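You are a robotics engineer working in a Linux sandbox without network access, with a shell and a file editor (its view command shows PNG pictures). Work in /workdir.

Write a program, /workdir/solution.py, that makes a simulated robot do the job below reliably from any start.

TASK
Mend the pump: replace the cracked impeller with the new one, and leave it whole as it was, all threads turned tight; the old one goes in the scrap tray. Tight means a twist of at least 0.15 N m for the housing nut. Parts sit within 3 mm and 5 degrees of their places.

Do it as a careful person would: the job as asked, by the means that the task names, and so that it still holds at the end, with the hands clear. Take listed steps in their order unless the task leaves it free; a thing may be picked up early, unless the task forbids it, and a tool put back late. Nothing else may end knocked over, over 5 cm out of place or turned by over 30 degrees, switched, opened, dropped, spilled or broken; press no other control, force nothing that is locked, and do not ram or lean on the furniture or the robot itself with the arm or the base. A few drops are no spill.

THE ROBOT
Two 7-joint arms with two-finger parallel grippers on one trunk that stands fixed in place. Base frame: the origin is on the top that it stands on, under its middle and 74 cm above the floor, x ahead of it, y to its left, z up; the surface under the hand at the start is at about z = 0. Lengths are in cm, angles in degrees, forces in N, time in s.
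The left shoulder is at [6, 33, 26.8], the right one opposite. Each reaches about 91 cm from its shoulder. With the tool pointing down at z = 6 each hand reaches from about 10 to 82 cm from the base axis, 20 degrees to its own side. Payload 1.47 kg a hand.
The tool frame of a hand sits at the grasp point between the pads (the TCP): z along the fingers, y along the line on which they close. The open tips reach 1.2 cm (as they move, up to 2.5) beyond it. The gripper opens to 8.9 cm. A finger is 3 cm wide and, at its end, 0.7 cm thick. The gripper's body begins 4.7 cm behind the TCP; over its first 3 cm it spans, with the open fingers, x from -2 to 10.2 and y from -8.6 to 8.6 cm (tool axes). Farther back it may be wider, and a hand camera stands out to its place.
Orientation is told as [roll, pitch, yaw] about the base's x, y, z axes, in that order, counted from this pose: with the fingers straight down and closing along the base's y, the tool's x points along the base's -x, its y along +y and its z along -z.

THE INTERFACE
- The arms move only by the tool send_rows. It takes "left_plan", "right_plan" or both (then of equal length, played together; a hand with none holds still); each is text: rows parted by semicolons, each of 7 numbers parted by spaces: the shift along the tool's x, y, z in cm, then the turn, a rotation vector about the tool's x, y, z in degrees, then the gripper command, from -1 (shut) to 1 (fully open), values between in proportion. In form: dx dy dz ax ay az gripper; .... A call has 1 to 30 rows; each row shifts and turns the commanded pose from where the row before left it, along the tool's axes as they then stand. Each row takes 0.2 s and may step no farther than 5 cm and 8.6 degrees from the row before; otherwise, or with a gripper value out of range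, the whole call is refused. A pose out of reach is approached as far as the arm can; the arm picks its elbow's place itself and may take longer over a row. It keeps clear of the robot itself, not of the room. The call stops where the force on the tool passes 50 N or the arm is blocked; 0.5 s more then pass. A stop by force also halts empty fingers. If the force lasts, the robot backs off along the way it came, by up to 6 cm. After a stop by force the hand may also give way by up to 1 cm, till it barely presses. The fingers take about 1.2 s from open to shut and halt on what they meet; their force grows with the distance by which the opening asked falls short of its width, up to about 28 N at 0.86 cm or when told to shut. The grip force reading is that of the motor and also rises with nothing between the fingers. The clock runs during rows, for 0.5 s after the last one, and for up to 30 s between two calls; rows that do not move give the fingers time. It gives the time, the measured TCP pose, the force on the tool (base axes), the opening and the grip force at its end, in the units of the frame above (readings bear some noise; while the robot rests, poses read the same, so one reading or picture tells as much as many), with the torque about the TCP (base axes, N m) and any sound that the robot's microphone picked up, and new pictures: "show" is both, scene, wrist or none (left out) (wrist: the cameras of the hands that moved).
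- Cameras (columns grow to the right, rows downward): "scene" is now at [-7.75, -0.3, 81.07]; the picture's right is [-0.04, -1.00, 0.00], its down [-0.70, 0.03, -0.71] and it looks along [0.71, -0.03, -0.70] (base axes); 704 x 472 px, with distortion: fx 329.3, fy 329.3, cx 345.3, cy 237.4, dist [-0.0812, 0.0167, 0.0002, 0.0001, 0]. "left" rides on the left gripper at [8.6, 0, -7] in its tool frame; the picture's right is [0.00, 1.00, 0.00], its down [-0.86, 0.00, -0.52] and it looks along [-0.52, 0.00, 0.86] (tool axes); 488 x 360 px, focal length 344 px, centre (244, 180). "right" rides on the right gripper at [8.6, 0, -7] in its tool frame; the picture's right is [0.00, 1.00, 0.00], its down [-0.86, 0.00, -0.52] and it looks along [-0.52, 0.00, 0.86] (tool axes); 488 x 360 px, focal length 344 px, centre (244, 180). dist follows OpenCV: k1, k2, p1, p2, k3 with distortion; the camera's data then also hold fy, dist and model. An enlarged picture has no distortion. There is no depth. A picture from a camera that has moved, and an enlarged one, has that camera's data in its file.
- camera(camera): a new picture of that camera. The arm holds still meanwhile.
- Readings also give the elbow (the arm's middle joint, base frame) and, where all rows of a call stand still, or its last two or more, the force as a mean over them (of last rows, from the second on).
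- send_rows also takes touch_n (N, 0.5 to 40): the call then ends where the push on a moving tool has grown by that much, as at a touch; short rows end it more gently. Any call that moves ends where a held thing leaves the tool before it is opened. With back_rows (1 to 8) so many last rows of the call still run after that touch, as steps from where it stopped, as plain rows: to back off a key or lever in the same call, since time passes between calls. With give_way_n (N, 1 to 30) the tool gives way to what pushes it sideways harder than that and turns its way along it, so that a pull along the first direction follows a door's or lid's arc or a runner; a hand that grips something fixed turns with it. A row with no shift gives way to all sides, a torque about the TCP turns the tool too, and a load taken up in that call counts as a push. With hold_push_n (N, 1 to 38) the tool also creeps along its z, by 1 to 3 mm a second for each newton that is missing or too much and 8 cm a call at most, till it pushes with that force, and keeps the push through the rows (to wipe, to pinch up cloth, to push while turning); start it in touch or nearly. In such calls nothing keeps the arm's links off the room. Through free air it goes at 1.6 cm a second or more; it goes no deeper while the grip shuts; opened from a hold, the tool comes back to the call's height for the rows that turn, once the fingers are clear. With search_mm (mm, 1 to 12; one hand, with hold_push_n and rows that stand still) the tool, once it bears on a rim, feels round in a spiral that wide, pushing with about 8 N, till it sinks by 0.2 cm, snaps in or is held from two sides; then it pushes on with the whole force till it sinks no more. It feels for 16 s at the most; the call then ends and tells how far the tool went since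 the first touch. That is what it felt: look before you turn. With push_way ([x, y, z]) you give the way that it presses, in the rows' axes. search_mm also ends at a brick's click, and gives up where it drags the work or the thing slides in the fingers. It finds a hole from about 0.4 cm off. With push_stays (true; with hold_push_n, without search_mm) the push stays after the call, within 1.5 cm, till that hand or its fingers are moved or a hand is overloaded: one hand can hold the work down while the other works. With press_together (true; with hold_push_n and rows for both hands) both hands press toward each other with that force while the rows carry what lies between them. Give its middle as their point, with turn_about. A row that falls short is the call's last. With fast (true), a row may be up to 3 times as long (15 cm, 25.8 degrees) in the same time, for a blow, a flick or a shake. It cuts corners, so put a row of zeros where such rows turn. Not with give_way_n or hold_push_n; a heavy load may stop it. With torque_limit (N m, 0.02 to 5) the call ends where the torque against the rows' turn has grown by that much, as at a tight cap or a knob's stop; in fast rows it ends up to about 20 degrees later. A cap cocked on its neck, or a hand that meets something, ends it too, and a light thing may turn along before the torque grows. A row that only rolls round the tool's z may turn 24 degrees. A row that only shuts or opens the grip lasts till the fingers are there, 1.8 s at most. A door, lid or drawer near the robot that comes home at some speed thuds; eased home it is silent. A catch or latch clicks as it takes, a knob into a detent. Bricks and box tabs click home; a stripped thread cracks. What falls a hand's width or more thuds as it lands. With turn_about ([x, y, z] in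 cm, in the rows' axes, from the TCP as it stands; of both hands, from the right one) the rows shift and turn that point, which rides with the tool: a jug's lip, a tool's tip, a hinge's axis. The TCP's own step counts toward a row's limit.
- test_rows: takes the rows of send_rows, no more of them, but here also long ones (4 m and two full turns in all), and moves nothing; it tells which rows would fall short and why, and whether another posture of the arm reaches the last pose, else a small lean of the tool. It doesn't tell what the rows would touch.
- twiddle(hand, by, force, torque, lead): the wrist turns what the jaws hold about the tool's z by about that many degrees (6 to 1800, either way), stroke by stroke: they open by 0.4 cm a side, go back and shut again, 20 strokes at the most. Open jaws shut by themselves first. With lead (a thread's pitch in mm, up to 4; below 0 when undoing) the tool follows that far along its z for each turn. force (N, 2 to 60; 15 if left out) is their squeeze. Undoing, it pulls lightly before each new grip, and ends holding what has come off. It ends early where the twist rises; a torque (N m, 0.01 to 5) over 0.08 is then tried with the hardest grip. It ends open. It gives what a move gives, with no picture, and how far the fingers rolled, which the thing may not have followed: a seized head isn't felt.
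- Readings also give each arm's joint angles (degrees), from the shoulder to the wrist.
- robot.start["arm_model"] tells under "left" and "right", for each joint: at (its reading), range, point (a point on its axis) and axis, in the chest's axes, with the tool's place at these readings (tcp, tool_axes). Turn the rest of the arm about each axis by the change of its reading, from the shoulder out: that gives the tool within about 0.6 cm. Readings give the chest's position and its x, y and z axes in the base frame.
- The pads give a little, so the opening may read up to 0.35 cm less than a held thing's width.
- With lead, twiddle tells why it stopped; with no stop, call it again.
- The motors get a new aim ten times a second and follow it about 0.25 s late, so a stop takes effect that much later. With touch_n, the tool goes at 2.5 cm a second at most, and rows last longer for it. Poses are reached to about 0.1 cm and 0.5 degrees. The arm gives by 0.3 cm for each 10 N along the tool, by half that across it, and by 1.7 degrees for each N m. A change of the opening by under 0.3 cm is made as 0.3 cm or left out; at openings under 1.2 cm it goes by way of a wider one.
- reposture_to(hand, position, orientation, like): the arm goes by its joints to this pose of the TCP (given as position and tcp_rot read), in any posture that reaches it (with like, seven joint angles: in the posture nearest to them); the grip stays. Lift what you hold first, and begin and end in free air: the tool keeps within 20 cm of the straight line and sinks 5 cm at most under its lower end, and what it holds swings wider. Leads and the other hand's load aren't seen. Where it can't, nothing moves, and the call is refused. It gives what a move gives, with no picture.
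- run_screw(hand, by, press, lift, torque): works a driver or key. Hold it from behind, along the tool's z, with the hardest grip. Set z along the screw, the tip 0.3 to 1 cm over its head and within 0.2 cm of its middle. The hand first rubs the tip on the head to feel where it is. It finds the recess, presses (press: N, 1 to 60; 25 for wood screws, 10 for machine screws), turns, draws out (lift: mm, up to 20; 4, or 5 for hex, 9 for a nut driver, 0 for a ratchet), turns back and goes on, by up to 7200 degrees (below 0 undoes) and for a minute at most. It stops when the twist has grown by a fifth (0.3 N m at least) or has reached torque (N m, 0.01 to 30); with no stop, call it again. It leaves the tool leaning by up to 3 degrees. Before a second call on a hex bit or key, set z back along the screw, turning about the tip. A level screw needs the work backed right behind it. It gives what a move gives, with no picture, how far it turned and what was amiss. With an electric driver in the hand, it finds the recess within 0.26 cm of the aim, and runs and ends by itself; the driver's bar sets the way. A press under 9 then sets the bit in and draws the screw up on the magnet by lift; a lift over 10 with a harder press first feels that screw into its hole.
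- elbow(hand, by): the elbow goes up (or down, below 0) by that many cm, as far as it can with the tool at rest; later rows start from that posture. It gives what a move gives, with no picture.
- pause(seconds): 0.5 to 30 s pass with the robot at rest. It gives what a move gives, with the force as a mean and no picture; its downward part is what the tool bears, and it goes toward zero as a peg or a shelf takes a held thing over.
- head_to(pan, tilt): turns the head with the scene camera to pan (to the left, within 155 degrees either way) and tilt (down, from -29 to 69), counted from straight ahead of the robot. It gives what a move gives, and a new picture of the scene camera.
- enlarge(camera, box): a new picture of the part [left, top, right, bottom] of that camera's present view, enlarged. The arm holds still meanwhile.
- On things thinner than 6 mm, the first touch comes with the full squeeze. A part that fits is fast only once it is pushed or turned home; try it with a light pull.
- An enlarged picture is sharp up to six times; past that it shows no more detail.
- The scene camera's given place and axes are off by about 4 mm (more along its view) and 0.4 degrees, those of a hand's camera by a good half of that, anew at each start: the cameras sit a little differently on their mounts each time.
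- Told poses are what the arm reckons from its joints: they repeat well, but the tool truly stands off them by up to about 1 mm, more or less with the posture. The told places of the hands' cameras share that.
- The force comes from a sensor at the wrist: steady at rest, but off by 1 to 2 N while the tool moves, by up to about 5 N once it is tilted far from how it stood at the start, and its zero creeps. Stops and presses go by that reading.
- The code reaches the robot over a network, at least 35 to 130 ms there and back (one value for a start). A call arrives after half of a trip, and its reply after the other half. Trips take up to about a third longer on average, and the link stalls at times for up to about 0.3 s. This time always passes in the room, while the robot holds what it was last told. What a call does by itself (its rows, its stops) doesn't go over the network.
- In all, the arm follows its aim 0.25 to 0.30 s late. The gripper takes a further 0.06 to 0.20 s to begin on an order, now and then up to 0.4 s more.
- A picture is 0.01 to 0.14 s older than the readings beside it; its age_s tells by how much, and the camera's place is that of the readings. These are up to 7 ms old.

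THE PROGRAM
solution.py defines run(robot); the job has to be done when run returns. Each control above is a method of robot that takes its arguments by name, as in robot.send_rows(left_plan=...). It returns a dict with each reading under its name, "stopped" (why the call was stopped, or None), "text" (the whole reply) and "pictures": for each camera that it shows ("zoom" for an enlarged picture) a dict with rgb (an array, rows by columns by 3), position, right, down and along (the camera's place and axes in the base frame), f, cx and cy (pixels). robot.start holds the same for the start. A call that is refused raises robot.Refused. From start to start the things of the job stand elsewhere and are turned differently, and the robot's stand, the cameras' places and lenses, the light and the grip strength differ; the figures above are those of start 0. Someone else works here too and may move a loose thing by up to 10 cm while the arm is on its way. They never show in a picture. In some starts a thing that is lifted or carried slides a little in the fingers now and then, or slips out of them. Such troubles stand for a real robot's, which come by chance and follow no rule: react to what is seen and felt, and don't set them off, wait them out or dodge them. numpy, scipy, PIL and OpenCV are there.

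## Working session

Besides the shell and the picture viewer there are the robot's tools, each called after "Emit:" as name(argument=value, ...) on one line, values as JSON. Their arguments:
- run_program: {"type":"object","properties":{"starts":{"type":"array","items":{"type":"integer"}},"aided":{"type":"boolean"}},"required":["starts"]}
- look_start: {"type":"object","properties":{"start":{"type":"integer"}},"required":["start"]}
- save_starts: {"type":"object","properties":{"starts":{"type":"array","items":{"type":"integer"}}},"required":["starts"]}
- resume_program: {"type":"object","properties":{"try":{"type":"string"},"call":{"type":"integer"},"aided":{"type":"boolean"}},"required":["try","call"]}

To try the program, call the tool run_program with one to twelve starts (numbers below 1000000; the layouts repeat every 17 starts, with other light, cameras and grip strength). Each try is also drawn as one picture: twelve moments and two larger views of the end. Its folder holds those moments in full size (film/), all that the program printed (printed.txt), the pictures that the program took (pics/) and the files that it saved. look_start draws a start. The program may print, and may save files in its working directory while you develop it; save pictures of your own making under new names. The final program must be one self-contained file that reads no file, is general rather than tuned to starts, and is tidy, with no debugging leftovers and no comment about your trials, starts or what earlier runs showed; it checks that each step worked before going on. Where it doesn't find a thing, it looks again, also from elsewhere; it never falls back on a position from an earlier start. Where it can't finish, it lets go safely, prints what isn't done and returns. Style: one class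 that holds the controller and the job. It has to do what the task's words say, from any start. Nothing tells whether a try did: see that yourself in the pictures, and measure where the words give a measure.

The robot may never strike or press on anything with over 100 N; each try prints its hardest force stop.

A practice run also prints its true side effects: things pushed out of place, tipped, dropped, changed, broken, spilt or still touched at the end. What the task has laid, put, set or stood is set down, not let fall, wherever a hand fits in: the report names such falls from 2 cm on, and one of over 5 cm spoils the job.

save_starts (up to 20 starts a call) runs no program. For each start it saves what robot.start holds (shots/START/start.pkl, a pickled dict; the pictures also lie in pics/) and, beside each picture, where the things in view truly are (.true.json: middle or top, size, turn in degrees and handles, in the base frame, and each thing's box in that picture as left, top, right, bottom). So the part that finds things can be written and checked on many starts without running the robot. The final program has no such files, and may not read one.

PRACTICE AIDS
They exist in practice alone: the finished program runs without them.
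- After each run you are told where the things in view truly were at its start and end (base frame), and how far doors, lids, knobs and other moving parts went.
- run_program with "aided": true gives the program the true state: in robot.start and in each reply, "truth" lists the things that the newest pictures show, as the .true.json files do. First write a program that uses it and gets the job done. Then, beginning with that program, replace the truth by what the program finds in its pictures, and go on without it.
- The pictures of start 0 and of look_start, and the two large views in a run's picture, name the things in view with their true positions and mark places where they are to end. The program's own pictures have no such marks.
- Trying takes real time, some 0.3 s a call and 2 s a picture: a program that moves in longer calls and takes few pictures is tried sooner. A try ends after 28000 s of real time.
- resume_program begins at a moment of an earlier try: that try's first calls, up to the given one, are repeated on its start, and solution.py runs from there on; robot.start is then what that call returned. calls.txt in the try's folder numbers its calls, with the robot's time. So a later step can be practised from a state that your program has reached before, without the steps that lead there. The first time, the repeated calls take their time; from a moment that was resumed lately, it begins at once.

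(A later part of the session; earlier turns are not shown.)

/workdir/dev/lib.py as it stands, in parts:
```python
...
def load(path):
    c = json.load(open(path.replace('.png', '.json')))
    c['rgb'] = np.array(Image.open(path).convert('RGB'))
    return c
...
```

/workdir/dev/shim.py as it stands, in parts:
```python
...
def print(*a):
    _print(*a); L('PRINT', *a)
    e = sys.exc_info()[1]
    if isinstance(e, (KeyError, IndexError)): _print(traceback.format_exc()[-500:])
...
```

View /workdir/runs/051_start323/film.png

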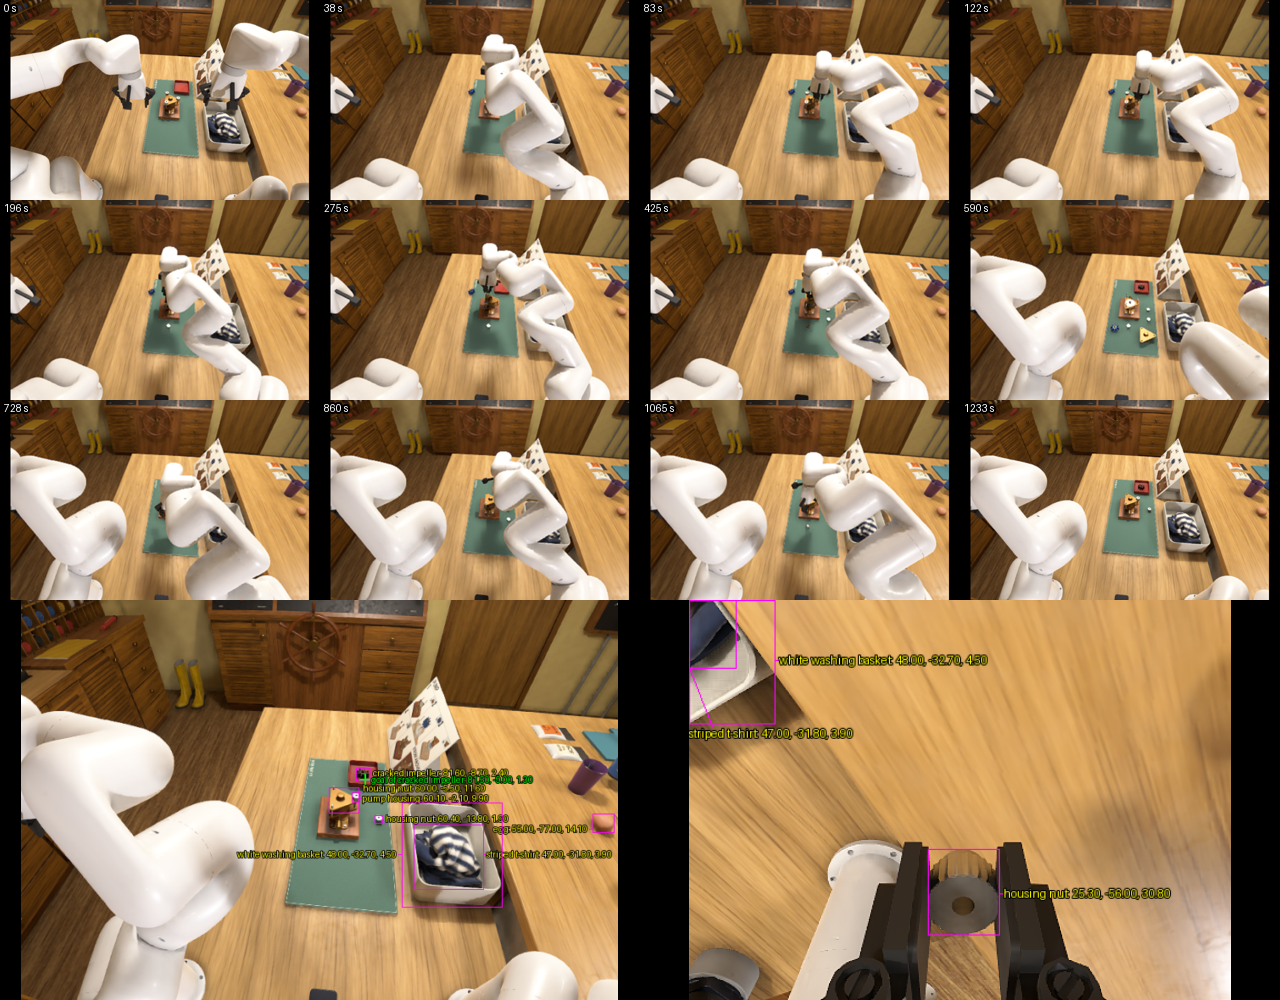

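```bash
cd /workdir && sed -n '698,1100p' runs/051_start323/log.txt | cut -c1-250 | awk '/^   test/{n++; if(n>3 && n%12) next} {print}' | head -260
```

```text
== step 9 run the second nut down call 601 clock 889.5
> put_on second nut 1.7 0.75
> pick_up second nut
> find second nut
> inspect second nut 3
> choose second nut
    goal [  60.    -13.     15.92 -150.      0.      0.  ] cost 0.0
   604 send 891.4 r [59.87, -12.94, 20.06] [-0.2, 0.1, -149.9] F [0.5, 0.3, 0.4] Tz 0.02 w 8.88 j7 -38.9   
   605 send 893.9 r [59.95, -12.99, 15.92] [-0.1, 0.0, -150.0] F [0.2, 0.4, 0.4] Tz 0.01 w 8.88 j7 -40.0  {'touch_n': 12} 
    match 70 second nut r 3 [ 60.06 -12.96   0.92 -29.72   0.     0.  ] q 0.94 moved [0.06 0.04 0.  ] 0.0s n 1
> choose second nut
    goal [  60.06  -12.96    4.02 -149.72    0.      0.  ] cost 0.336
   609 send 899.4 r [60.1, -12.96, 9.54] [-0.1, 0.0, -150.0] F [0.1, 0.1, 0.5] Tz 0.01 w 4.19 j7 -42.2  {'touch_n': 12} 
    match 71 second nut r 1 [ 60.04 -12.99   0.92 -28.62   0.     0.  ] q 0.98 moved [-0.02 -0.03  0.  ] 0.0s n 1
   612 send 901.0 r [60.01, -13.04, 8.01] [0.3, -0.2, -150.0] F [0.4, 0.1, 0.4] Tz 0.02 w 4.19 j7 -42.9  {'touch_n': 12} 
   613 send 903.1 r [60.03, -12.98, 4.33] [-0.2, 0.0, -149.5] F [0.4, 0.5, 0.7] Tz 0.01 w 4.19 j7 -44.6  {'touch_n': 6} 
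   614 send 904.1 r [60.06, -12.96, 4.05] [-0.2, 0.1, -149.5] F [0.5, 0.0, 0.7] Tz 0.01 w 4.19 j7 -44.6  {'touch_n': 6} 
   615 send 905.5 r [60.05, -12.95, 4.03] [-0.2, 0.1, -149.5] F [0.2, 0.2, 0.8] Tz 0.01 w 2.11 j7 -44.6   
   616 send 906.8 r [60.02, -12.98, 7.06] [-0.2, 0.1, -149.5] F [0.3, 0.0, -0.1] Tz 0.0 w 2.11 j7 -43.9 foot -6.65  
> see_held
    match 72 second nut r 0.8 [ 60.04 -12.95   3.97 -27.76   0.35  -1.05] q 0.98 moved [0.05 0.03 0.02] 0.1s n 3
    grasp [  0.01  -0.01  -3.1  121.93  -0.    -0.  ]
> choose pump -149.348 0.0
    goal [  64.05    1.4    13.7  -149.81    0.      0.  ] cost 0.493
> see_pump -149.813
   620 send 909.4 r [59.17, -9.02, 20.84] [0.0, 0.1, -149.5] F [0.1, 0.2, 0.1] Tz 0.01 w 0.0 j7 -34.4 foot 7.14  ['heard: thud', 'stopped in row 7 (right hand): the held thing left the tool; the commanded pose is now the measured one']
PRINT To run the second nut down: the second nut slipped out of the fingers.
> put_on second nut 1.7 0.75
> pick_up second nut
> find second nut
> inspect second nut 3
> choose second nut
    goal [  59.16   -9.01   15.9  -270.      0.      0.  ] cost 0.0
   624 send 915.1 r [59.19, -9.06, 19.95] [-0.1, 0.2, 89.9] F [0.3, 0.1, 0.5] Tz 0.01 w 8.84 j7 80.4   
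   625 send 917.6 r [59.16, -8.98, 15.86] [0.0, 0.2, 90.1] F [0.1, 0.0, 0.4] Tz 0.02 w 8.84 j7 79.0  {'touch_n': 12} 
    match 73 second nut r 3 [ 57.83  -8.35   0.9  -29.77   0.     0.  ] q 0.39 moved [-1.33  0.66  0.  ] 0.0s n 1
    match 74 second nut r 3 [ 59.27  -8.46   3.61 403.4   43.97 -46.5 ] q 0.58 moved [0.1  0.56 2.69] 1.5s n 68
> inspect second nut 3 -270.0
> choose second nut
    goal [  59.16   -9.01   15.9  -120.      0.      0.  ] cost 0.0
   629 send 924.1 r [59.16, -9.03, 20.01] [-0.1, 0.2, -120.0] F [-0.4, 0.3, 0.2] Tz 0.0 w 8.84 j7 -62.2   
   630 send 926.6 r [59.12, -9.0, 15.84] [-0.2, 0.1, -120.1] F [0.3, 0.0, 0.5] Tz 0.01 w 8.84 j7 -63.7  {'touch_n': 12} 
    match 75 second nut r 3 [ 59.16  -9.01   0.9  -27.57   0.     0.  ] q 0.00 moved [0. 0. 0.] 0.0s n 1
    match 76 second nut r 3 [57.41 -5.92  4.   91.2  89.98  1.89] q 0.64 moved [-1.76  3.08  3.08] 2.8s n 170
> look_round second nut
   633 send 932.4 r [60.09, -0.97, 28.03] [0.1, 0.0, -151.3] F [0.4, 0.1, 0.4] Tz 0.02 w 8.84 j7 -19.3   
    match 77 second nut r 2.6 [ 52.75 -18.81   0.    -0.71   0.     0.  ] q 0.73 moved [0.09 0.38 0.  ] 0.0s n 1
    match 78 second nut r 2.6 [ 53.68 -19.39   1.1  367.33  11.49 -89.26] q 0.97 moved [ 1.01 -0.21  1.08] 1.1s n 68
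    match 79 second nut r 2.6 [51.64  0.6   0.9   0.    0.    0.  ] q 0.00 moved [0. 0. 0.] 0.0s n 1
    match 80 second nut r 2.6 [ 55.48   0.51   9.91 345.8  -15.7  -62.04] q 0.64 moved [ 3.84 -0.09  8.99] 2.9s n 170
    match 81 second nut r 2.6 [28.93 -6.98  0.9   0.52  0.    0.  ] q 0.32 moved [-1.32  1.52  0.  ] 0.0s n 1
    match 82 second nut r 2.6 [29.18 -9.68  1.61 90.45 64.    0.5 ] q 0.60 moved [-1.09 -1.19  0.69] 1.4s n 68
    match 83 second nut r 2.6 [21.57 -7.73  0.   -0.01  0.    0.  ] q 0.15 moved [0.82 0.7  0.  ] 0.0s n 1
    match 84 second nut r 2.6 [ 22.99  -8.59   1.1  282.23 -87.96 -19.06] q 0.35 moved [ 2.21 -0.17  1.08] 0.9s n 34
    match 85 second nut r 2.6 [28.93 -4.82  0.9   2.35  0.    0.  ] q 0.44 moved [-1.32  2.18  0.  ] 0.0s n 1
    match 86 second nut r 2.6 [29.2  -4.24  1.61 88.36 63.97 -1.83] q 0.56 moved [-1.07  2.75  0.69] 1.4s n 68
> inspect second nut 2
> choose second nut
    goal [ 57.16 -18.39  14.62 -90.    -4.12  14.42] cost 2.204
   642 send 944.3 r [58.58, -18.01, 19.96] [-14.5, -4.2, -89.5] F [0.4, 0.4, 0.4] Tz 0.0 w 8.84 j7 -96.0   
   643 send 947.6 r [57.14, -18.3, 14.61] [-14.4, -4.1, -89.5] F [0.3, 0.8, -0.1] Tz 0.03 w 8.84 j7 -97.9  {'touch_n': 12} 
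    match 87 second nut r 2 [ 53.6  -19.43   1.1  367.55  11.82 -89.22] q 0.96 moved [-0.07 -0.04  0.  ] 0.0s n 1
> choose second nut
    goal [ 52.16 -19.01   2.92 -75.   -19.32  -5.18] cost 6.1
   647 send 950.7 r [50.52, -13.02, 20.13] [0.1, -19.6, -74.9] F [-0.2, 1.3, -0.3] Tz 0.01 w 4.16 j7 -93.8   
   648 send 956.7 r [51.64, -17.17, 8.12] [0.0, -20.0, -74.9] F [-0.1, 1.5, 0.1] Tz 0.01 w 4.16 j7 -98.9  {'touch_n': 12} 
    match 88 second nut r 1 [ 53.58 -19.4    1.1  368.42  13.17 -89.03] q 0.99 moved [-0.02  0.03  0.  ] 0.0s n 1
   651 send 958.4 r [51.78, -17.67, 6.72] [0.0, -20.0, -74.9] F [-0.1, 1.5, -0.1] Tz 0.0 w 4.16 j7 -99.5  {'touch_n': 12} 
   652 send 960.8 r [52.12, -18.75, 3.64] [0.5, -19.9, -74.9] F [-0.9, 1.8, 2.0] Tz 0.01 w 4.16 j7 -101.6  {'touch_n': 6} ['stopped in row 3 (right hand): TOUCH']
   653 send 961.6 r [52.08, -18.73, 3.75] [-0.2, -19.9, -75.2] F [-0.1, 1.5, -0.4] Tz 0.0 w 4.16 j7 -101.2   
   654 send 962.4 r [52.09, -18.73, 3.76] [-0.1, -19.8, -75.2] F [-0.1, 1.4, -0.6] Tz 0.0 w 4.16 j7 -101.2   
   655 send 963.4 r [51.71, -17.32, 7.56] [-0.4, -19.7, -75.2] F [0.0, 1.4, -0.2] Tz 0.0 w 4.16 j7 -98.4   
PRINT To run the second nut down: the second nut was missed by the fingers.
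> put_on second nut 1.7 0.75
> pick_up second nut
> find second nut
> inspect second nut 3
> choose second nut
    goal [ 53.58 -19.4   16.1  -90.     0.     0.  ] cost 1.6
   659 send 966.2 r [53.66, -19.41, 20.01] [-0.4, 0.0, -90.4] F [0.3, 0.3, 0.2] Tz 0.01 w 8.88 j7 -96.1   
   660 send 968.7 r [53.67, -19.42, 16.04] [-0.3, -0.1, -90.4] F [0.3, 0.4, 0.4] Tz 0.0 w 8.88 j7 -97.7  {'touch_n': 12} 
    match 89 second nut r 3 [ 53.57 -19.43   1.1  366.53  10.23 -89.42] q 0.96 moved [-0.01 -0.03  0.  ] 0.0s n 1
> choose second nut
    goal [  52.44  -18.99    2.92 -105.    -19.32    5.18] cost 7.118
   664 send 971.5 r [54.14, -13.03, 20.03] [-0.4, -20.0, -105.2] F [0.0, 1.4, -0.4] Tz 0.03 w 4.16 j7 -70.2   
   665 send 977.5 r [52.91, -17.16, 8.07] [-0.4, -19.9, -105.0] F [0.1, 1.6, -0.1] Tz 0.04 w 4.16 j7 -74.9  {'touch_n': 12} 
    match 90 second nut r 1 [ 53.59 -19.47   1.1  367.41  11.61 -89.25] q 0.99 moved [ 0.02 -0.03  0.  ] 0.0s n 1
   668 send 979.1 r [52.79, -17.67, 6.7] [-0.2, -20.3, -105.1] F [-0.1, 1.6, -0.3] Tz 0.05 w 4.16 j7 -75.7  {'touch_n': 12} 
   669 send 981.4 r [52.49, -18.81, 3.68] [0.1, -20.1, -105.1] F [-0.2, 1.2, 0.7] Tz 0.04 w 4.16 j7 -76.7  {'touch_n': 6} ['stopped in row 3 (right hand): TOUCH']
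   670 send 982.2 r [52.58, -18.68, 3.77] [0.3, -20.1, -105.2] F [0.2, 1.6, -0.3] Tz 0.03 w 4.16 j7 -76.5   
   671 send 983.0 r [52.57, -18.69, 3.77] [0.3, -20.1, -105.2] F [0.0, 1.9, -0.4] Tz 0.05 w 4.16 j7 -76.5   
   672 send 984.0 r [52.93, -17.42, 7.63] [0.1, -20.1, -105.0] F [0.0, 1.8, -0.6] Tz 0.05 w 4.16 j7 -74.5   
PRINT To run the second nut down: the second nut was missed by the fingers.
   675 send 989.6 r [25.33, -56.06, 32.85] [-0.2, 0.3, -173.2] F [0.1, 0.3, 0.0] Tz 0.01 w 4.16 j7 -78.6   
> tuck right
   676 repo 993.2 r [25.26, -56.03, 33.05] [0.3, 0.1, 129.7] F [0.1, 0.3, -0.2] Tz 0.0 w 4.16 j7 31.9  {'position': [25.28362829059618, -55.981333293569335, 33.0], 'orientation': [0, 0, 130.0], 'like': [10, -49, -39, 130, -29, 92, 35]} 
> put_on second nut 1.7 0.75
> pick_up second nut
> find second nut
> inspect second nut 3
> choose second nut
    goal [ 53.59 -19.47  16.1  -90.     0.     0.  ] cost 1.6
   679 send 999.4 r [53.5, -19.27, 20.2] [0.1, 0.2, -89.5] F [-0.3, 0.4, -0.2] Tz 0.0 w 8.84 j7 -85.2   
   680 send 1001.8 r [53.46, -19.23, 16.28] [0.1, 0.2, -89.6] F [0.1, 0.6, 0.2] Tz 0.01 w 8.84 j7 -88.6  {'touch_n': 12} 
    match 91 second nut r 3 [ 53.57 -19.52   1.1  367.31  11.46 -89.27] q 0.91 moved [-0.02 -0.05  0.  ] 0.0s n 1
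    match 92 second nut r 3 [ 53.56 -19.41   1.1  366.61  10.37 -89.4 ] q 0.93 moved [0.92 0.23 1.08] 1.2s n 68
> choose second nut
    goal [  52.27  -18.19    2.66 -270.    -50.      0.  ] cost 7.38
   684 send 1010.5 r [52.27, -13.67, 23.13] [-0.3, 49.7, 89.6] F [-0.4, 3.4, -0.9] Tz 0.07 w 4.19 j7 87.5   
   685 send 1018.2 r [52.33, -13.89, 6.31] [-0.2, 49.7, 89.9] F [-0.5, 3.5, -0.9] Tz 0.09 w 4.19 j7 95.3  {'touch_n': 12} 
    match 93 second nut r 1 [ 53.6  -19.4    1.1  366.95  10.88 -89.34] q 0.96 moved [0.04 0.01 0.  ] 0.0s n 1
   688 send 1019.9 r [52.29, -15.07, 5.23] [-0.2, 50.2, 89.7] F [-0.3, 3.3, -0.7] Tz 0.07 w 4.19 j7 95.0  {'touch_n': 12} 
   689 send 1022.0 r [52.35, -17.94, 2.91] [-0.2, 50.2, 89.7] F [-0.4, 3.4, -0.9] Tz 0.08 w 4.19 j7 93.7  {'touch_n': 6} 
   690 send 1023.1 r [52.3, -18.18, 2.72] [-0.2, 50.2, 89.8] F [0.4, 3.1, 0.3] Tz 0.07 w 4.19 j7 93.6  {'touch_n': 6} 
   691 send 1024.7 r [52.31, -18.14, 2.8] [0.0, 49.8, 89.9] F [-0.1, 3.9, 1.3] Tz 0.08 w 1.88 j7 93.4   
   692 send 1026.1 r [52.3, -18.14, 5.73] [0.0, 49.8, 89.9] F [-0.6, 2.9, -1.3] Tz 0.09 w 1.88 j7 91.4 foot -6.57  
> see_held
    match 94 second nut r 0.8 [ 52.3  -19.4    4.03 366.95  10.88 -89.34] q 0.00 moved [0. 0. 0.] 0.0s n 3
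    grasp [  0.49   0.    -2.06 584.98 -95.07  -7.58]
> set_down
> see_held
    match 95 second nut r 0.8 [ 52.3  -19.4    4.03 366.95  10.88 -89.34] q 0.00 moved [0. 0. 0.] 0.0s n 3
    grasp [  0.49   0.    -2.06 584.98 -95.07  -7.58]
> choose second nut
    goal [  46.     -1.      4.23 -270.      0.      0.  ] cost 0.0
   697 send 1032.5 r [45.99, -0.94, 20.05] [0.1, 0.0, 90.0] F [-0.1, 0.4, -0.1] Tz 0.0 w 1.88 j7 89.4 foot 7.39  
   698 send 1037.5 r [45.99, -0.96, 9.8] [0.1, 0.1, 90.0] F [-0.1, 0.3, -0.1] Tz 0.01 w 1.88 j7 86.3 foot -2.86 {'touch_n': 12} 
   699 send 1040.1 r [46.01, -0.95, 5.29] [0.1, 0.1, 90.0] F [0.2, 0.3, 0.0] Tz 0.01 w 1.88 j7 85.2 foot -7.37 {'touch_n': 2.5} 
   700 send 1043.2 r [46.04, -0.93, 4.26] [0.1, 0.1, 90.0] F [0.3, 0.1, 0.6] Tz 0.01 w 1.88 j7 85.0 foot -8.40 {'touch_n': 2} ['stopped in row 13 (right hand): TOUCH']
> let_go 3.33
   701 send 1044.5 r [46.04, -0.93, 4.25] [0.1, 0.1, 90.0] F [0.3, 0.2, 0.1] Tz 0.01 w 3.37 j7 85.0   
   702 send 1045.7 r [46.04, -0.93, 8.8] [-0.1, 0.0, 90.0] F [0.1, 0.3, -0.1] Tz 0.0 w 3.37 j7 86.3   
> pick_up second nut
> find second nut
> inspect second nut 3
> choose second nut
    goal [  46.     -0.51   17.18 -270.      0.      0.  ] cost 0.0
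   705 send 1050.7 r [45.95, -0.54, 17.24] [0.0, 0.0, 90.0] F [0.0, 0.5, 0.1] Tz 0.0 w 8.84 j7 89.2  {'touch_n': 12} 
    match 96 second nut r 3 [ 45.03  -0.8    2.18 314.46   6.74 -95.14] q 0.59 moved [-0.97 -0.29  0.  ] 0.0s n 1
    match 97 second nut r 3 [ 44.35  -0.81   2.   180.38  -0.59  90.  ] q 0.86 moved [-0.7  -0.31  1.08] 0.9s n 34
> choose second nut
    goal [  45.65   -0.8     3.79 -225.      0.      0.  ] cost 0.0
   709 send 1054.8 r [45.64, -0.92, 19.96] [-0.3, -0.3, 135.1] F [0.5, 0.3, 0.0] Tz 0.01 w 4.22 j7 46.9   
   710 send 1060.0 r [45.68, -0.83, 9.26] [-0.4, -0.2, 135.0] F [0.1, 0.1, 0.3] Tz 0.01 w 4.22 j7 43.4  {'touch_n': 12} 
    match 98 second nut r 1 [ 44.46  -0.6    2.   180.76  -1.2   89.99] q 0.74 moved [0.11 0.22 0.  ] 0.0s n 1
    match 99 second nut r 1 [ 47.04  -0.54   2.   360.79   1.24 -89.99] q 0.94 moved [1.8  0.21 1.08] 0.4s n 34
PRINT To run the second nut down: the second nut is not where it was seen.
> put_on second nut 1.7 0.75
> pick_up second nut
> find second nut
> inspect second nut 3
> choose second nut
    goal [  47.04   -0.54   17.   -120.      0.      0.  ] cost 0.0
   715 send 1064.9 r [47.05, -0.55, 20.07] [-0.1, 0.0, -119.9] F [0.2, 0.4, 0.1] Tz 0.0 w 8.88 j7 -47.9   
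   716 send 1067.0 r [46.98, -0.53, 17.02] [-0.1, 0.0, -120.1] F [0.2, 0.5, 0.1] Tz 0.01 w 8.88 j7 -48.7  {'touch_n': 12} 
    match 100 second nut r 3 [ 47.03  -0.5    2.   358.31  -2.66 -89.96] q 0.92 moved [-0.01  0.04  0.  ] 0.0s n 1
    match 101 second nut r 3 [ 47.03  -0.5    2.   359.54  -0.73 -90.  ] q 0.94 moved [0.97 0.09 1.08] 0.7s n 34
> choose second nut
    goal [ 44.83  -0.43   3.82  -1.69  -0.89 -29.99] cost 3.0
   720 send 1073.0 r [35.46, -0.24, 19.95] [0.0, -30.2, -1.6] F [-0.6, 0.1, -0.2] Tz 0.0 w 4.19 j7 -128.4   
   721 send 1079.2 r [42.09, -0.36, 8.6] [0.1, -30.1, -1.8] F [-0.1, 0.2, -0.1] Tz 0.0 w 4.19 j7 -124.5  {'touch_n': 12} 
    match 102 second nut r 1 [ 47.03  -0.47   2.   361.82   2.87 -89.95] q 0.98 moved [0.01 0.03 0.  ] 0.0s n 1
   724 send 1080.9 r [42.9, -0.42, 7.29] [0.1, -30.1, -1.8] F [-0.3, -0.2, -0.2] Tz 0.04 w 4.19 j7 -124.9  {'touch_n': 12} 
   725 send 1083.0 r [44.69, -0.45, 4.04] [0.1, -30.1, -1.8] F [-0.3, 0.0, 0.0] Tz 0.01 w 4.19 j7 -125.6  {'touch_n': 6} 
   726 send 1083.8 r [44.82, -0.47, 3.8] [0.1, -30.1, -1.8] F [-0.5, 0.0, -0.2] Tz 0.02 w 4.19 j7 -125.6  {'touch_n': 6} 
   727 send 1085.2 r [44.82, -0.5, 3.85] [0.0, -30.1, -1.8] F [-0.5, -1.5, 2.3] Tz 0.01 w 2.11 j7 -125.6   
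   728 send 1086.5 r [44.81, -0.49, 6.78] [0.0, -30.0, -1.6] F [-0.2, 0.0, -0.3] Tz 0.01 w 2.11 j7 -128.1 foot -5.67  
> see_held
    match 103 second nut r 0.8 [ 47.03  -0.55   5.   356.43  -3.38 -92.32] q 1.00 moved [0.01 0.   0.08] 0.0s n 3
    grasp [  1.03   0.    -2.65 358.24  -0.61 -62.38]
> set_down
> see_held
    match 104 second nut r 0.8 [ 47.02  -0.56   5.01 353.93  -4.48 -92.54] q 1.00 moved [-0.01 -0.01  0.01] 0.1s n 3
    grasp [  1.03  -0.01  -2.64 356.04  -1.44 -62.64]
> choose second nut
    goal [  44.41   -2.      3.28 -146.04   33.79  -52.76] cost 6.266
   733 send 1098.2 r [44.22, -2.15, 22.93] [3.0, 62.8, -144.0] F [0.3, -2.8, 0.1] Tz 0.32 w 2.11 j7 -4.1 foot 10.21  
   734 send 1099.0 r [44.17, -2.11, 20.21] [3.1, 62.8, -143.9] F [0.3, -2.5, -0.3] Tz 0.28 w 2.11 j7 -20.3 foot 7.49  
   735 send 1104.5 r [44.46, -1.98, 8.8] [3.1, 62.6, -143.9] F [0.1, -2.8, 0.1] Tz 0.31 w 2.11 j7 -44.5 foot -3.93 {'touch_n': 12} 
   736 send 1107.2 r [44.33, -2.05, 4.29] [2.2, 62.8, -144.7] F [0.1, -2.7, 0.1] Tz 0.32 w 2.11 j7 -51.5 foot -8.43 {'touch_n': 2.5} 
   737 send 1109.9 r [44.36, -2.0, 3.39] [2.2, 62.8, -144.7] F [0.4, -2.8, 1.0] Tz 0.34 w 2.11 j7 -51.5 foot -9.33 {'touch_n': 2} ['stopped in row 11 (right hand): TOUCH']
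> let_go 3.56
   738 send 1111.2 r [44.36, -2.0, 3.38] [2.2, 62.8, -144.7] F [0.1, -2.9, 0.4] Tz 0.32 w 3.56 j7 -51.5   
   739 send 1112.4 r [41.03, -4.26, 5.51] [2.2, 62.8, -144.7] F [0.4, -2.6, 0.2] Tz 0.31 w 3.56 j7 -50.8   
> pick_up second nut
> find second nut
> inspect second nut 3
> choose second nut
   test ['right hand would fall short: row 17, 18, 19, 20, 21, 22, 23, 24, 25 (row 17: joint 7 at its end (1 is at the shoulder); short by 0.3 cm and 6.0 degrees; another posture of the arm reaches the last pos']
   test ['right hand would fall short: row 9, 10, 11, 12, 13, 14, 15, 16, 17, 18, 19, 20, 21, 22, 23, 24, 25, 26, 27, 28, 29, 30 (row 9: joint 1 at its end (1 is at the shoulder); short by 1.2 cm and 8.0 degree']
   test ['right hand would fall short: row 16, 17, 18, 19, 20, 21 (row 16: joint 6, 7 at its end (1 is at the shoulder); short by 0.2 cm and 3.0 degrees; another posture of the arm reaches the last pose)']
   test ['right hand would fall short: row 14, 20, 21, 22, 23 (row 14: joint 1 at its end (1 is at the shoulder); short by 1.0 cm and 6.0 degrees; another posture of the arm reaches the last pose)']
   test ['right hand would fall short: row 14, 22, 24, 25, 26, 27, 28 (row 14: joint 1 at its end (1 is at the shoulder); short by 1.0 cm and 6.0 degrees; another posture of the arm reaches the last pose)']
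    goal [  42.97   -3.43   15.64 -270.      9.37  -11.71] cost 1.5
   768 send 1120.3 r [42.14, -4.14, 19.96] [-11.7, -9.1, 90.9] F [0.0, -0.7, 0.1] Tz 0.02 w 8.88 j7 2.4   
   769 send 1123.0 r [43.05, -3.41, 15.63] [-11.8, -9.1, 91.0] F [0.1, -0.8, -0.1] Tz 0.03 w 8.88 j7 4.1  {'touch_n': 12} 
    match 105 second nut r 3 [ 45.8   -1.21   1.15 214.31   0.     0.  ] q 0.92 moved [-0.2  -0.21  0.  ] 0.0s n 1
    match 106 second nut r 3 [45.86 -1.08  0.92 93.55  0.    0.  ] q 0.94 moved [-0.2  -0.22  0.  ] 0.6s n 34
> choose second nut
   test ['right hand would fall short: row 16, 17, 18, 19, 20, 21, 22, 23, 24, 25, 26, 27, 28, 29, 30 (row 16: joint 1 at its end (1 is at the shoulder); short by 0.3 cm and 9.0 degrees; another posture of the ']
   test ['right hand would fall short: row 14, 15, 16, 17, 18, 19, 20, 21, 22, 23, 24, 25, 26, 27, 28, 29, 30 (row 14: joint 1 at its end (1 is at the shoulder); short by 0.3 cm and 8.0 degrees; another posture']
    goal [  45.56   -1.41    4.22 -125.69    6.24   -7.81] cost 1.0
   800 send 1132.2 r [43.38, -3.12, 19.91] [2.7, 9.8, -125.5] F [0.1, -0.5, -0.2] Tz 0.02 w 4.19 j7 -146.2   
   801 send 1137.3 r [44.76, -1.97, 9.58] [2.7, 9.6, -125.7] F [-0.1, -0.3, -0.1] Tz 0.01 w 4.19 j7 -142.7  {'touch_n': 12} 
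    match 107 second nut r 1 [ 45.89  -0.97   1.15 217.53   0.     0.  ] q 0.97 moved [0.09 0.24 0.  ] 0.0s n 1
   804 send 1138.9 r [45.12, -1.6, 8.14] [2.6, 9.6, -125.7] F [0.2, -0.4, -0.1] Tz 0.02 w 4.19 j7 -142.6  {'touch_n': 12} 
   805 send 1141.0 r [45.64, -1.16, 4.52] [2.7, 9.5, -125.2] F [0.1, -0.4, 0.2] Tz 0.02 w 4.19 j7 -142.5  {'touch_n': 6} 
   806 send 1142.0 r [45.63, -1.18, 4.22] [2.7, 9.5, -125.2] F [0.0, -0.1, 0.2] Tz 0.02 w 4.19 j7 -142.4  {'touch_n': 6} 
   807 send 1143.5 r [45.63, -1.19, 4.23] [2.7, 9.5, -125.2] F [0.1, -0.4, 0.3] Tz 0.02 w 2.31 j7 -142.4   
   808 send 1144.7 r [45.71, -1.19, 7.27] [2.7, 9.5, -125.2] F [0.2, -0.3, -0.4] Tz 0.01 w 2.31 j7 -144.0 foot -6.41  
> see_held
    match 108 second nut r 0.8 [ 45.9   -1.03   3.9  217.6    0.72  -1.11] q 0.97 moved [-0.12 -0.03 -0.29] 0.1s n 3
    grasp [  0.32  -0.09  -3.36 343.04  -2.19  -8.27]
> set_down
> see_held
    match 109 second nut r 0.8 [ 45.91  -1.01   3.89 217.71   0.83  -1.18] q 0.96 moved [ 0.01  0.02 -0.01] 0.1s n 3
    grasp [  0.3   -0.1   -3.38 343.14  -2.19  -8.14]
> choose second nut
    goal [  45.93   -1.17    4.31 -103.14    7.43   -3.99] cost 0.843
   819 send 1148.1 r [45.23, -2.44, 20.02] [2.2, 8.2, -102.6] F [-0.1, -0.3, -0.4] Tz 0.01 w 2.31 j7 -174.3 foot 6.03  
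   820 send 1153.1 r [45.91, -1.21, 9.82] [2.3, 8.2, -102.7] F [0.0, -0.1, -0.2] Tz 0.0 w 2.31 j7 -171.0 foot -4.17 {'touch_n': 12} 
   821 send 1155.8 r [45.94, -1.13, 5.25] [2.3, 8.1, -103.2] F [0.5, -0.2, -0.1] Tz 0.02 w 2.31 j7 -169.2 foot -8.74 {'touch_n': 2.5} 
   822 send 1158.8 r [45.96, -1.08, 4.25] [2.3, 8.1, -103.2] F [0.1, -0.7, 0.6] Tz 0.01 w 2.31 j7 -168.9 foot -9.74 {'touch_n': 2} ['stopped in row 12 (right hand): TOUCH']
> let_go 3.76
   823 send 1160.4 r [45.96, -1.08, 4.24] [2.3, 8.1, -103.2] F [0.2, -0.4, 0.2] Tz 0.01 w 3.73 j7 -168.9   
   824 send 1161.6 r [45.66, -1.69, 8.71] [2.3, 8.1, -103.2] F [0.1, -0.4, 0.1] Tz 0.0 w 3.73 j7 -169.7   
> pick_up second nut
> find second nut
> inspect second nut 3
> choose second nut
   test ['right hand would fall short: row 4, 5, 6, 7, 8, 9, 10, 11, 12, 13, 14, 15, 16 (row 4: joint 1, 6, 7 at its end (1 is at the shoulder); short by 0.2 cm and 3.0 degrees; another posture of the arm reach']
   test ['right hand would fall short: row 7, 8, 9, 10, 11, 12, 13 (row 7: joint 1 at its end (1 is at the shoulder); short by 0.2 cm and 6.0 degrees; another posture of the arm reaches the last pose)']
   test ['right hand would fall short: row 5, 6, 7, 8, 9, 10, 11, 12, 13, 14 (row 5: joint 1 at its end (1 is at the shoulder); short by 0.6 cm and 7.0 degrees; another posture of the arm reaches the last pose)']
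    goal [  42.97   -3.43   15.41 -270.      9.37  -11.71] cost 1.5
   853 send 1169.5 r [42.06, -4.22, 20.05] [-11.7, -9.5, 90.8] F [0.2, -0.2, -0.1] Tz 0.02 w 8.88 j7 -16.1   
   854 send 1172.3 r [43.01, -3.46, 15.42] [-11.7, -9.5, 91.0] F [0.0, -0.3, 0.1] Tz 0.02 w 8.88 j7 -12.7  {'touch_n': 12} 
    match 110 second nut r 3 [ 46.05  -0.95   0.92 241.55   0.     0.  ] q 0.96 moved [0.05 0.05 0.  ] 0.0s n 1
> choose second nut
   test ['right hand would fall short: row 5, 12, 13, 14, 15, 19 (row 5: joint 1 at its end (1 is at the shoulder); short by 4.0 cm and 7.0 degrees; another posture of the arm reaches the last pose)']
   test ['right hand would fall short: row 4, 5, 6, 7, 8, 9, 10, 11, 12, 13, 14, 15, 16, 17, 18, 19, 20, 21, 22, 23, 24, 25, 26, 27, 28, 29, 30 (row 4: joint 1 at its end (1 is at the shoulder); short by 4.0 cm']
    goal [  45.81   -1.14    3.99 -118.45    6.25   -7.81] cost 1.0
   885 send 1181.3 r [43.61, -2.86, 20.07] [4.0, 9.1, -117.9] F [0.0, 0.0, -0.3] Tz 0.01 w 4.22 j7 -154.4   
   886 send 1186.5 r [45.1, -1.69, 9.4] [4.0, 9.1, -118.1] F [0.1, 0.0, -0.3] Tz 0.01 w 4.22 j7 -150.8  {'touch_n': 12} 
    match 111 second nut r 1 [ 46.08  -0.93   0.92 241.07   0.     0.  ] q 0.99 moved [0.03 0.02 0.  ] 0.0s n 1
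   889 send 1188.2 r [45.31, -1.59, 7.93] [4.0, 9.1, -118.1] F [0.0, 0.1, -0.3] Tz 0.01 w 4.22 j7 -150.4  {'touch_n': 12} 
   890 send 1190.3 r [45.77, -1.15, 4.3] [4.0, 9.0, -118.1] F [-0.3, 0.1, -0.4] Tz 0.01 w 4.22 j7 -149.8  {'touch_n': 6} 
   891 send 1191.3 r [45.88, -1.16, 4.02] [4.0, 9.1, -118.1] F [-0.2, 0.0, -0.2] Tz 0.0 w 4.22 j7 -149.7  {'touch_n': 6} 
   892 send 1192.7 r [45.86, -1.07, 4.06] [3.8, 9.5, -118.2] F [0.4, 0.4, 0.5] Tz -0.01 w 2.11 j7 -149.4   
   893 send 1193.9 r [45.85, -1.16, 7.03] [3.8, 9.4, -118.2] F [0.0, -0.2, -0.8] Tz 0.01 w 2.11 j7 -150.9 foot -6.71  
> see_held
    match 112 second nut r 0.8 [ 46.15  -1.07   3.85 243.76   0.57  -4.04] q 0.94 moved [ 0.01 -0.01 -0.05] 0.0s n 3
    grasp [  0.3    0.01  -3.18 362.46  -0.48  -6.97]
> choose pump -149.348 0.0
   test ['right hand would fall short: row 7, 8, 9, 10, 11, 12, 13, 14, 15, 16, 17, 18, 19, 20, 21, 22, 23, 24, 25, 26, 27, 28, 29, 30 (row 7: joint 1 at its end (1 is at the shoulder); short by 0.6 cm and 1.0 ']
   test ['right hand would fall short: row 7, 8, 9, 10, 11, 12, 13, 14, 15, 16, 17, 18, 19, 20, 21, 22, 23, 24, 25, 26, 27, 28, 29, 30 (row 7: joint 1 at its end (1 is at the shoulder); short by 0.6 cm and 1.0 ']
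    goal None cost 
PRINT To run the second nut down: the right hand finds no way to the pump.
   921 send 1204.0 r [44.04, -2.54, 26.05] [3.8, 9.4, -118.2] F [0.2, 0.0, -0.7] Tz 0.01 w 2.11 j7 -159.9 foot 12.27 {'touch_n': 12} 
> tuck right
PRINT To run the second nut down: it found no way there; nothing moved.
```

```bash
cd /workdir && sed -n '1076,1390p' runs/051_start323/log.txt | grep -v '^   test' | cut -c1-290; sed -n '1076,1390p' runs/051_start323/log.txt | grep '^   test' | sed 's/row [0-9, ]* (/(/' | cut -c1-200 | sort | uniq -c | sort -rn | head -20; sed -n '725,745p;915,945p' runs/051_start323/calls.txt | cut -c1-200
```

```text
PRINT To run the second nut down: the right hand finds no way to the pump.
   921 send 1204.0 r [44.04, -2.54, 26.05] [3.8, 9.4, -118.2] F [0.2, 0.0, -0.7] Tz 0.01 w 2.11 j7 -159.9 foot 12.27 {'touch_n': 12} 
> tuck right
PRINT To run the second nut down: it found no way there; nothing moved.
   924 send 1210.8 r [25.34, -56.02, 32.95] [-0.1, 0.1, 153.0] F [0.3, 0.4, -0.5] Tz 0.01 w 2.11 j7 -152.2 foot 19.17  
   925 send 1211.7 r [25.36, -56.03, 32.96] [-0.1, 0.1, 153.0] F [0.3, 0.6, -0.6] Tz 0.01 w 2.11 j7 -152.2 foot 19.18  
> tuck right
PRINT To run the second nut down: it found no way there; nothing moved.
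> put_on second nut 1.7 0.75
> pick_up second nut
> see_held
    match 113 second nut r 0.8 [ 25.13 -55.89  29.84 158.1    3.77   5.97] q 0.99 moved [0.04 0.01 0.06] 0.0s n 3
    grasp [  0.27  -0.02  -3.12 365.09  -0.55  -7.13]
> set_down
> see_held
    match 114 second nut r 0.8 [ 25.12 -55.87  29.82 160.59   3.63   5.93] q 0.95 moved [-0.01  0.02 -0.02] 0.0s n 3
    grasp [  0.29  -0.03  -3.14 367.58  -0.44  -7.04]
> choose second nut
    goal None cost 
PRINT To run the second nut down: the right hand finds no place for the second nut.
> put_on second nut 1.7 0.75
> pick_up second nut
> see_held
    match 115 second nut r 0.8 [ 25.12 -55.88  29.82 161.54   3.58   5.89] q 0.95 moved [-0. -0.  0.] 0.1s n 3
    grasp [  0.29  -0.02  -3.14 368.53  -0.42  -6.98]
> set_down
> see_held
    match 116 second nut r 0.8 [ 25.12 -55.88  29.84 162.37   3.73   5.98] q 0.96 moved [ 0.01 -0.    0.01] 0.0s n 3
    grasp [  0.28  -0.02  -3.12 369.36  -0.5   -7.12]
> choose second nut
    goal None cost 
PRINT To run the second nut down: the right hand finds no place for the second nut.
   1060 send 1223.1 r [25.35, -56.04, 32.93] [-0.1, 0.1, 153.0] F [0.1, 0.3, -0.6] Tz 0.01 w 2.11 j7 -152.2 foot 19.21  
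> tuck right
PRINT To run the second nut down: it found no way there; nothing moved.
> put_on second nut 1.7 0.75
> pick_up second nut
> see_held
    match 117 second nut r 0.8 [ 25.13 -55.9   29.83 163.11   3.92   6.09] q 0.96 moved [ 0.02 -0.01  0.02] 0.0s n 3
    grasp [  0.27  -0.02  -3.1  370.11  -0.63  -7.3 ]
> set_down
> see_held
    match 118 second nut r 0.8 [ 25.14 -55.9   29.83 164.23   3.76   6.1 ] q 0.95 moved [ 0.01 -0.01  0.01] 0.1s n 3
    grasp [  0.26  -0.02  -3.1  371.23  -0.48  -7.24]
> choose second nut
    goal None cost 
PRINT To run the second nut down: the right hand finds no place for the second nut.
> put_on second nut 1.7 0.75
> pick_up second nut
> see_held
    match 119 second nut r 0.8 [ 25.13 -55.9   29.82 165.65   3.72   5.99] q 0.96 moved [-0.01  0.   -0.01] 0.0s n 3
    grasp [  0.26  -0.02  -3.11 372.65  -0.5   -7.12]
> set_down
> see_held
    match 120 second nut r 0.8 [ 25.12 -55.89  29.8  168.36   3.68   5.89] q 0.95 moved [-0.01  0.01 -0.02] 0.1s n 3
    grasp [  0.28  -0.02  -3.13 375.36  -0.5   -7.02]
> choose second nut
    goal None cost 
PRINT To run the second nut down: the right hand finds no place for the second nut.
PRINT GAVE UP 9
PRINT end 1223.1
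     13    test ['right hand would fall short: (row 13: joint 1 at its end (1 is at the shoulder); short by 3.4 cm and 5.0 degrees; another pos']
     11    test ['right hand would fall short: (row 13: joint 1 at its end (1 is at the shoulder); short by 3.5 cm and 5.0 degrees; another pos']
      9    test ['right hand would fall short: (row 3: joint 6, 7 at its end (1 is at the shoulder); short by ']
      7    test ['right hand would fall short: (row 14: joint 1 at its end (1 is at the shoulder); short by 0.7 cm and 1.0 degrees; another posture']
      6    test ['right hand would fall short: (row 13: joint 1 at its end (1 is at the shoulder); short by 0.7 cm and 1.0 degrees; another pos']
      5    test ['right hand would fall short: (row 17: joint 1, 6 at its end (1 is at the shoulder); short by 2.0 cm and 2.0 degrees; another posture of the arm reaches the last pose)']
      5    test ['right hand would fall short: (row 16: joint 1 at its end (1 is at the shoulder); short by 0.7 cm and 1.0 degrees; another posture of the ']
      5    test ['right hand would fall short: (row 16: joint 1 at its end (1 is at the shoulder); short by 0.6 cm and 1.0 degrees; another posture of the ']
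      5    test ['right hand would fall short: (row 13: joint 1 at its end (1 is at the shoulder); short by 0.6 cm and 1.0 degrees; another pos']
      3    test ['right hand would fall short: (row 6: joint 6, 7 at its end (1 is at the shoulder); short by 1.1 cm an']
      3    test ['right hand would fall short: (row 20: joint 1 at its end (1 is at the shoulder); short by 0.7 cm and 1.0 degrees; another posture of the arm reaches the last pose)']
      3    test ['right hand would fall short: (row 18: joint 1 at its end (1 is at the shoulder); short by 0.6 cm and 1.0 degrees; another posture of the arm reaches the last pose)']
      3    test ['right hand would fall short: (row 16: joint 1, 6 at its end (1 is at the shoulder); short by 2.8 cm and 3.0 degrees; another posture of t']
      3    test ['right hand would fall short: (row 16: joint 1, 6 at its end (1 is at the shoulder); short by 1.0 cm and 1.0 degrees; another posture of t']
      3    test ['right hand would fall short: (row 15: joint 1 at its end (1 is at the shoulder); short by 0.7 cm and 1.0 degrees; another posture of ']
      2    test ['right hand would fall short: (row 7: joint 6, 7 at its end (1 is at the shoulder); short by 4.0 cm and 1']
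      2    test ['right hand would fall short: (row 5: joint 6, 7 at its end (1 is at the shoulder); short by 2.1 cm']
      2    test ['right hand would fall short: (row 5: joint 6, 7 at its end (1 is at the shoulder); short by 1.0 cm']
      2    test ['right hand would fall short: (row 19: joint 1, 6 at its end (1 is at the shoulder); short by 1.0 cm and 1.0 degrees; another posture of the arm reaches the last pose']
      2    test ['right hand would fall short: (row 19: joint 1 at its end (1 is at the shoulder); short by 0.7 cm and 1.0 degrees; another posture of the arm reaches the last pose)']
725 1083.0 s send_rows
726 1083.8 s send_rows
727 1085.2 s send_rows
728 1086.5 s send_rows
729 1086.5 s enlarge
730 1086.9 s enlarge
731 1091.5 s test_rows
732 1091.6 s test_rows
733 1098.2 s send_rows
734 1099.0 s send_rows
735 1104.5 s send_rows
736 1107.2 s send_rows
737 1109.9 s send_rows
738 1111.2 s send_rows
739 1112.4 s send_rows
740 1112.9 s test_rows
741 1112.9 s test_rows
742 1113.0 s test_rows
743 1113.1 s test_rows
744 1113.1 s test_rows
745 1113.2 s test_rows
915 1195.4 s test_rows
916 1195.5 s test_rows
917 1195.6 s test_rows
918 1195.6 s test_rows
919 1195.7 s test_rows
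920 1195.8 s test_rows
921 1204.0 s send_rows
922 1204.2 s test_rows
923 1204.2 s test_rows
924 1210.8 s send_rows
925 1211.7 s send_rows
926 1211.8 s test_rows
927 1211.9 s enlarge
928 1212.2 s enlarge
929 1212.5 s test_rows
930 1212.6 s test_rows
931 1212.6 s test_rows
932 1212.7 s test_rows
933 1212.8 s test_rows
934 1212.8 s test_rows
935 1212.9 s test_rows
936 1213.0 s test_rows
937 1213.0 s test_rows
938 1213.1 s test_rows
939 1213.2 s test_rows
940 1213.2 s test_rows
941 1213.3 s test_rows
942 1213.4 s test_rows
943 1213.5 s test_rows
944 1213.5 s test_rows
945 1213.6 s test_rows
```

```bash
cd /workdir && cat > solution.py <<'E'
import numpy as np, pickle
def run(robot):
    s = robot.start
    print({k: s[k] for k in s if k.startswith('right')})
    T = [10, -49, -39, 130, -29, 92, 35]
    def show(tag, r): print(tag, r['right_joint angles'], r['right_elbow'], r['right_position'], r['right_tcp_rot'], r['right_width'])
    r = s
    for k in range(6):
        q = np.array(r['right_joint angles']); d = np.array(T) - q
        like = q + d * min(1, 60 / np.abs(d).max())
        try:
            r = robot.reposture_to(hand='right', position=r['right_position'], orientation=r['right_tcp_rot'], like=like.tolist()); show('step', r)
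        except robot.Refused as e: print('refused', e); break
    for by in (20, 20, -20, -20):
        try:
            r = robot.elbow(hand='right', by=by); show('elbow %d' % by, r)
        except robot.Refused as e: print('refused', e)
E
python3 - <<'E'
import pickle,glob
s=pickle.load(open(sorted(glob.glob('/workdir/shots/*/start.pkl'))[0],'rb'))
import pprint; pprint.pprint(s['arm_model']['right'], width=200)
E
```

```text
{'at': [64.53, -29.15, -25.29, 118.52, -12.03, 88.29, -137.53],
 'axis': [[0.0, 0.0, 1.0], [-0.9028, 0.43, 0.0], [-0.2094, -0.4398, 0.8733], [-0.6559, 0.7256, 0.2081], [0.7372, 0.675, -0.0301], [-0.6753, 0.7375, -0.0001], [-0.0001, -0.0003, -1.0]],
 'point': [[6.0, -33.0, 0.0], [6.0, -33.0, 0.0], [-0.14, -45.89, 25.59], [3.67, -43.11, 27.9], [30.18, -21.03, 34.45], [30.18, -21.03, 34.45], [35.78, -15.9, 24.75]],
 'range': [[-175.0, 175.0], [-116.0, 118.0], [-175.0, 175.0], [-3.0, 181.0], [-175.0, 175.0], [-95.0, 178.0], [-175.0, 175.0]],
 'slides': [False, False, False, False, False, False, False],
 'tcp': [35.78, -15.9, 9.77],
 'tool_axes': [[-1.0, -0.0001, 0.0001], [-0.0001, 1.0, -0.0003], [-0.0001, -0.0003, -1.0]]}
```

Emit:
resume_program(try="051_start323", call=925)

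```text
start 323: the program ran to its end; ended at 1221 s after 10 calls; force stops 0; side effects: seapump nut1 is still touched; picture: runs/052_start323/film.png
truly, at the start (base frame, cm): impeller middle [75.0, 12.6, 1.9], turned -99.0 degrees; pump housing middle [60.0, -2.2, 9.9], turned -180.0 degrees; housing nut middle [60.0, -5.6, 11.5], turned -180.0 degrees; housing nut middle [64.0, 1.3, 11.5], turned -180.0 degrees; housing nut middle [56.0, 1.3, 11.5], turned -180.0 degrees; scrap tray top [81.5, -9.0, 1.3], turned 180.0 degrees; striped t-shirt middle [47.0, -31.8, 3.9], its own corners (two of the hem, then the upper outer ends) [[46.5, -39.9, 0.6], [44.7, -32.3, 0.5], [56.8, -30.2, 0.5], [39.7, -37.9, 0.7]], the middle of its top edge [52.3, -22.8, 0.5], 17% lying open; white washing basket middle [48.0, -32.7, 4.5], turned 180.0 degrees; water pump body middle [60.0, -1.0, 6.4], turned 180.0 degrees; water pump kit board middle [60.0, -3.0, 0.5], turned 180.0 degrees
truly, at the end (base frame, cm): impeller middle [60.1, -0.9, 8.6], turned 0.0 degrees; pump housing middle [60.1, -2.1, 9.9], turned -180.0 degrees; housing nut middle [60.0, -5.5, 11.6], turned -146.0 degrees; housing nut middle [25.3, -56.0, 30.7], turned -49.0 degrees; housing nut middle [60.4, -13.8, 1.9], turned -80.0 degrees; cracked impeller middle [81.6, -8.7, 2.4], turned 118.0 degrees; scrap tray top [81.5, -9.0, 1.3], turned -180.0 degrees; egg middle [55.0, -77.0, 14.1], turned 20.0 degrees; striped t-shirt middle [47.0, -31.8, 3.9], its own corners (two of the hem, then the upper outer ends) [[46.5, -39.9, 0.6], [44.7, -32.3, 0.5], [56.8, -30.2, 0.5], [39.7, -37.9, 0.7]], the middle of its top edge [52.3, -22.8, 0.5], 17% lying open; white washing basket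 middle [48.0, -32.7, 4.5], turned 180.0 degrees
{'right_position': [25.37, -56.09, 32.92], 'right_tcp_rot': [-0.1, -0.1, 153.2], 'right_wrist_force': [0.1, 0.5, -0.6], 'right_mean force': [0.18, 0.52, -0.55], 'right_wrist_torque': [-0.1, 0.01, 0.01], 'right_width': 2.11, 'right_gripper_force': 27.4, 'right_joint angles': [56.6, -45.8, -61.6, 110.4, 140.9, -94.5, -152.4], 'right_elbow': [-0.7, -51.58, 49.0], "right joints allow a turn about the tool's z of": [360.0, -20.0]}
step [56.6, -45.8, -61.6, 110.4, 140.9, -94.5, -152.4] [-0.7, -51.58, 49.0] [25.37, -56.09, 32.92] [-0.1, -0.1, 153.2] 2.11
step [56.6, -45.8, -61.6, 110.4, 140.9, -94.5, -152.4] [-0.7, -51.58, 49.0] [25.37, -56.09, 32.92] [-0.1, -0.1, 153.2] 2.11
step [56.6, -45.8, -61.6, 110.4, 140.9, -94.5, -152.4] [-0.7, -51.58, 49.0] [25.37, -56.09, 32.92] [-0.1, -0.1, 153.2] 2.11
step [56.6, -45.8, -61.6, 110.4, 140.9, -94.5, -152.4] [-0.7, -51.58, 49.0] [25.37, -56.09, 32.92] [-0.1, -0.1, 153.2] 2.11
step [56.6, -45.8, -61.6, 110.4, 140.9, -94.5, -152.4] [-0.7, -51.58, 49.0] [25.37, -56.09, 32.92] [-0.1, -0.1, 153.2] 2.11
step [56.6, -45.8, -61.6, 110.4, 140.9, -94.5, -152.4] [-0.7, -51.58, 49.0] [25.37, -56.09, 32.92] [-0.1, -0.1, 153.2] 2.11
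elbow 20 [42.9, -27.7, -66.3, 107.7, 154.8, -84.9, -171.5] [0.7, -44.5, 53.7] [25.36, -56.11, 32.91] [-0.1, -0.1, 153.2] 2.11
elbow 20 [43.0, -27.8, -66.3, 107.7, 154.7, -84.9, -171.4] [0.6, -44.61, 53.71] [25.37, -56.09, 32.89] [-0.1, -0.1, 153.2] 2.11
elbow -20 [56.6, -45.9, -61.6, 110.5, 140.8, -94.4, -152.3] [-0.8, -51.72, 48.99] [25.38, -56.09, 32.89] [-0.1, -0.1, 153.3] 2.11
elbow -20 [56.6, -45.8, -61.6, 110.5, 140.9, -94.4, -152.4] [-0.8, -51.6, 49.0] [25.37, -56.1, 32.9] [-0.1, -0.1, 153.2] 2.11
```

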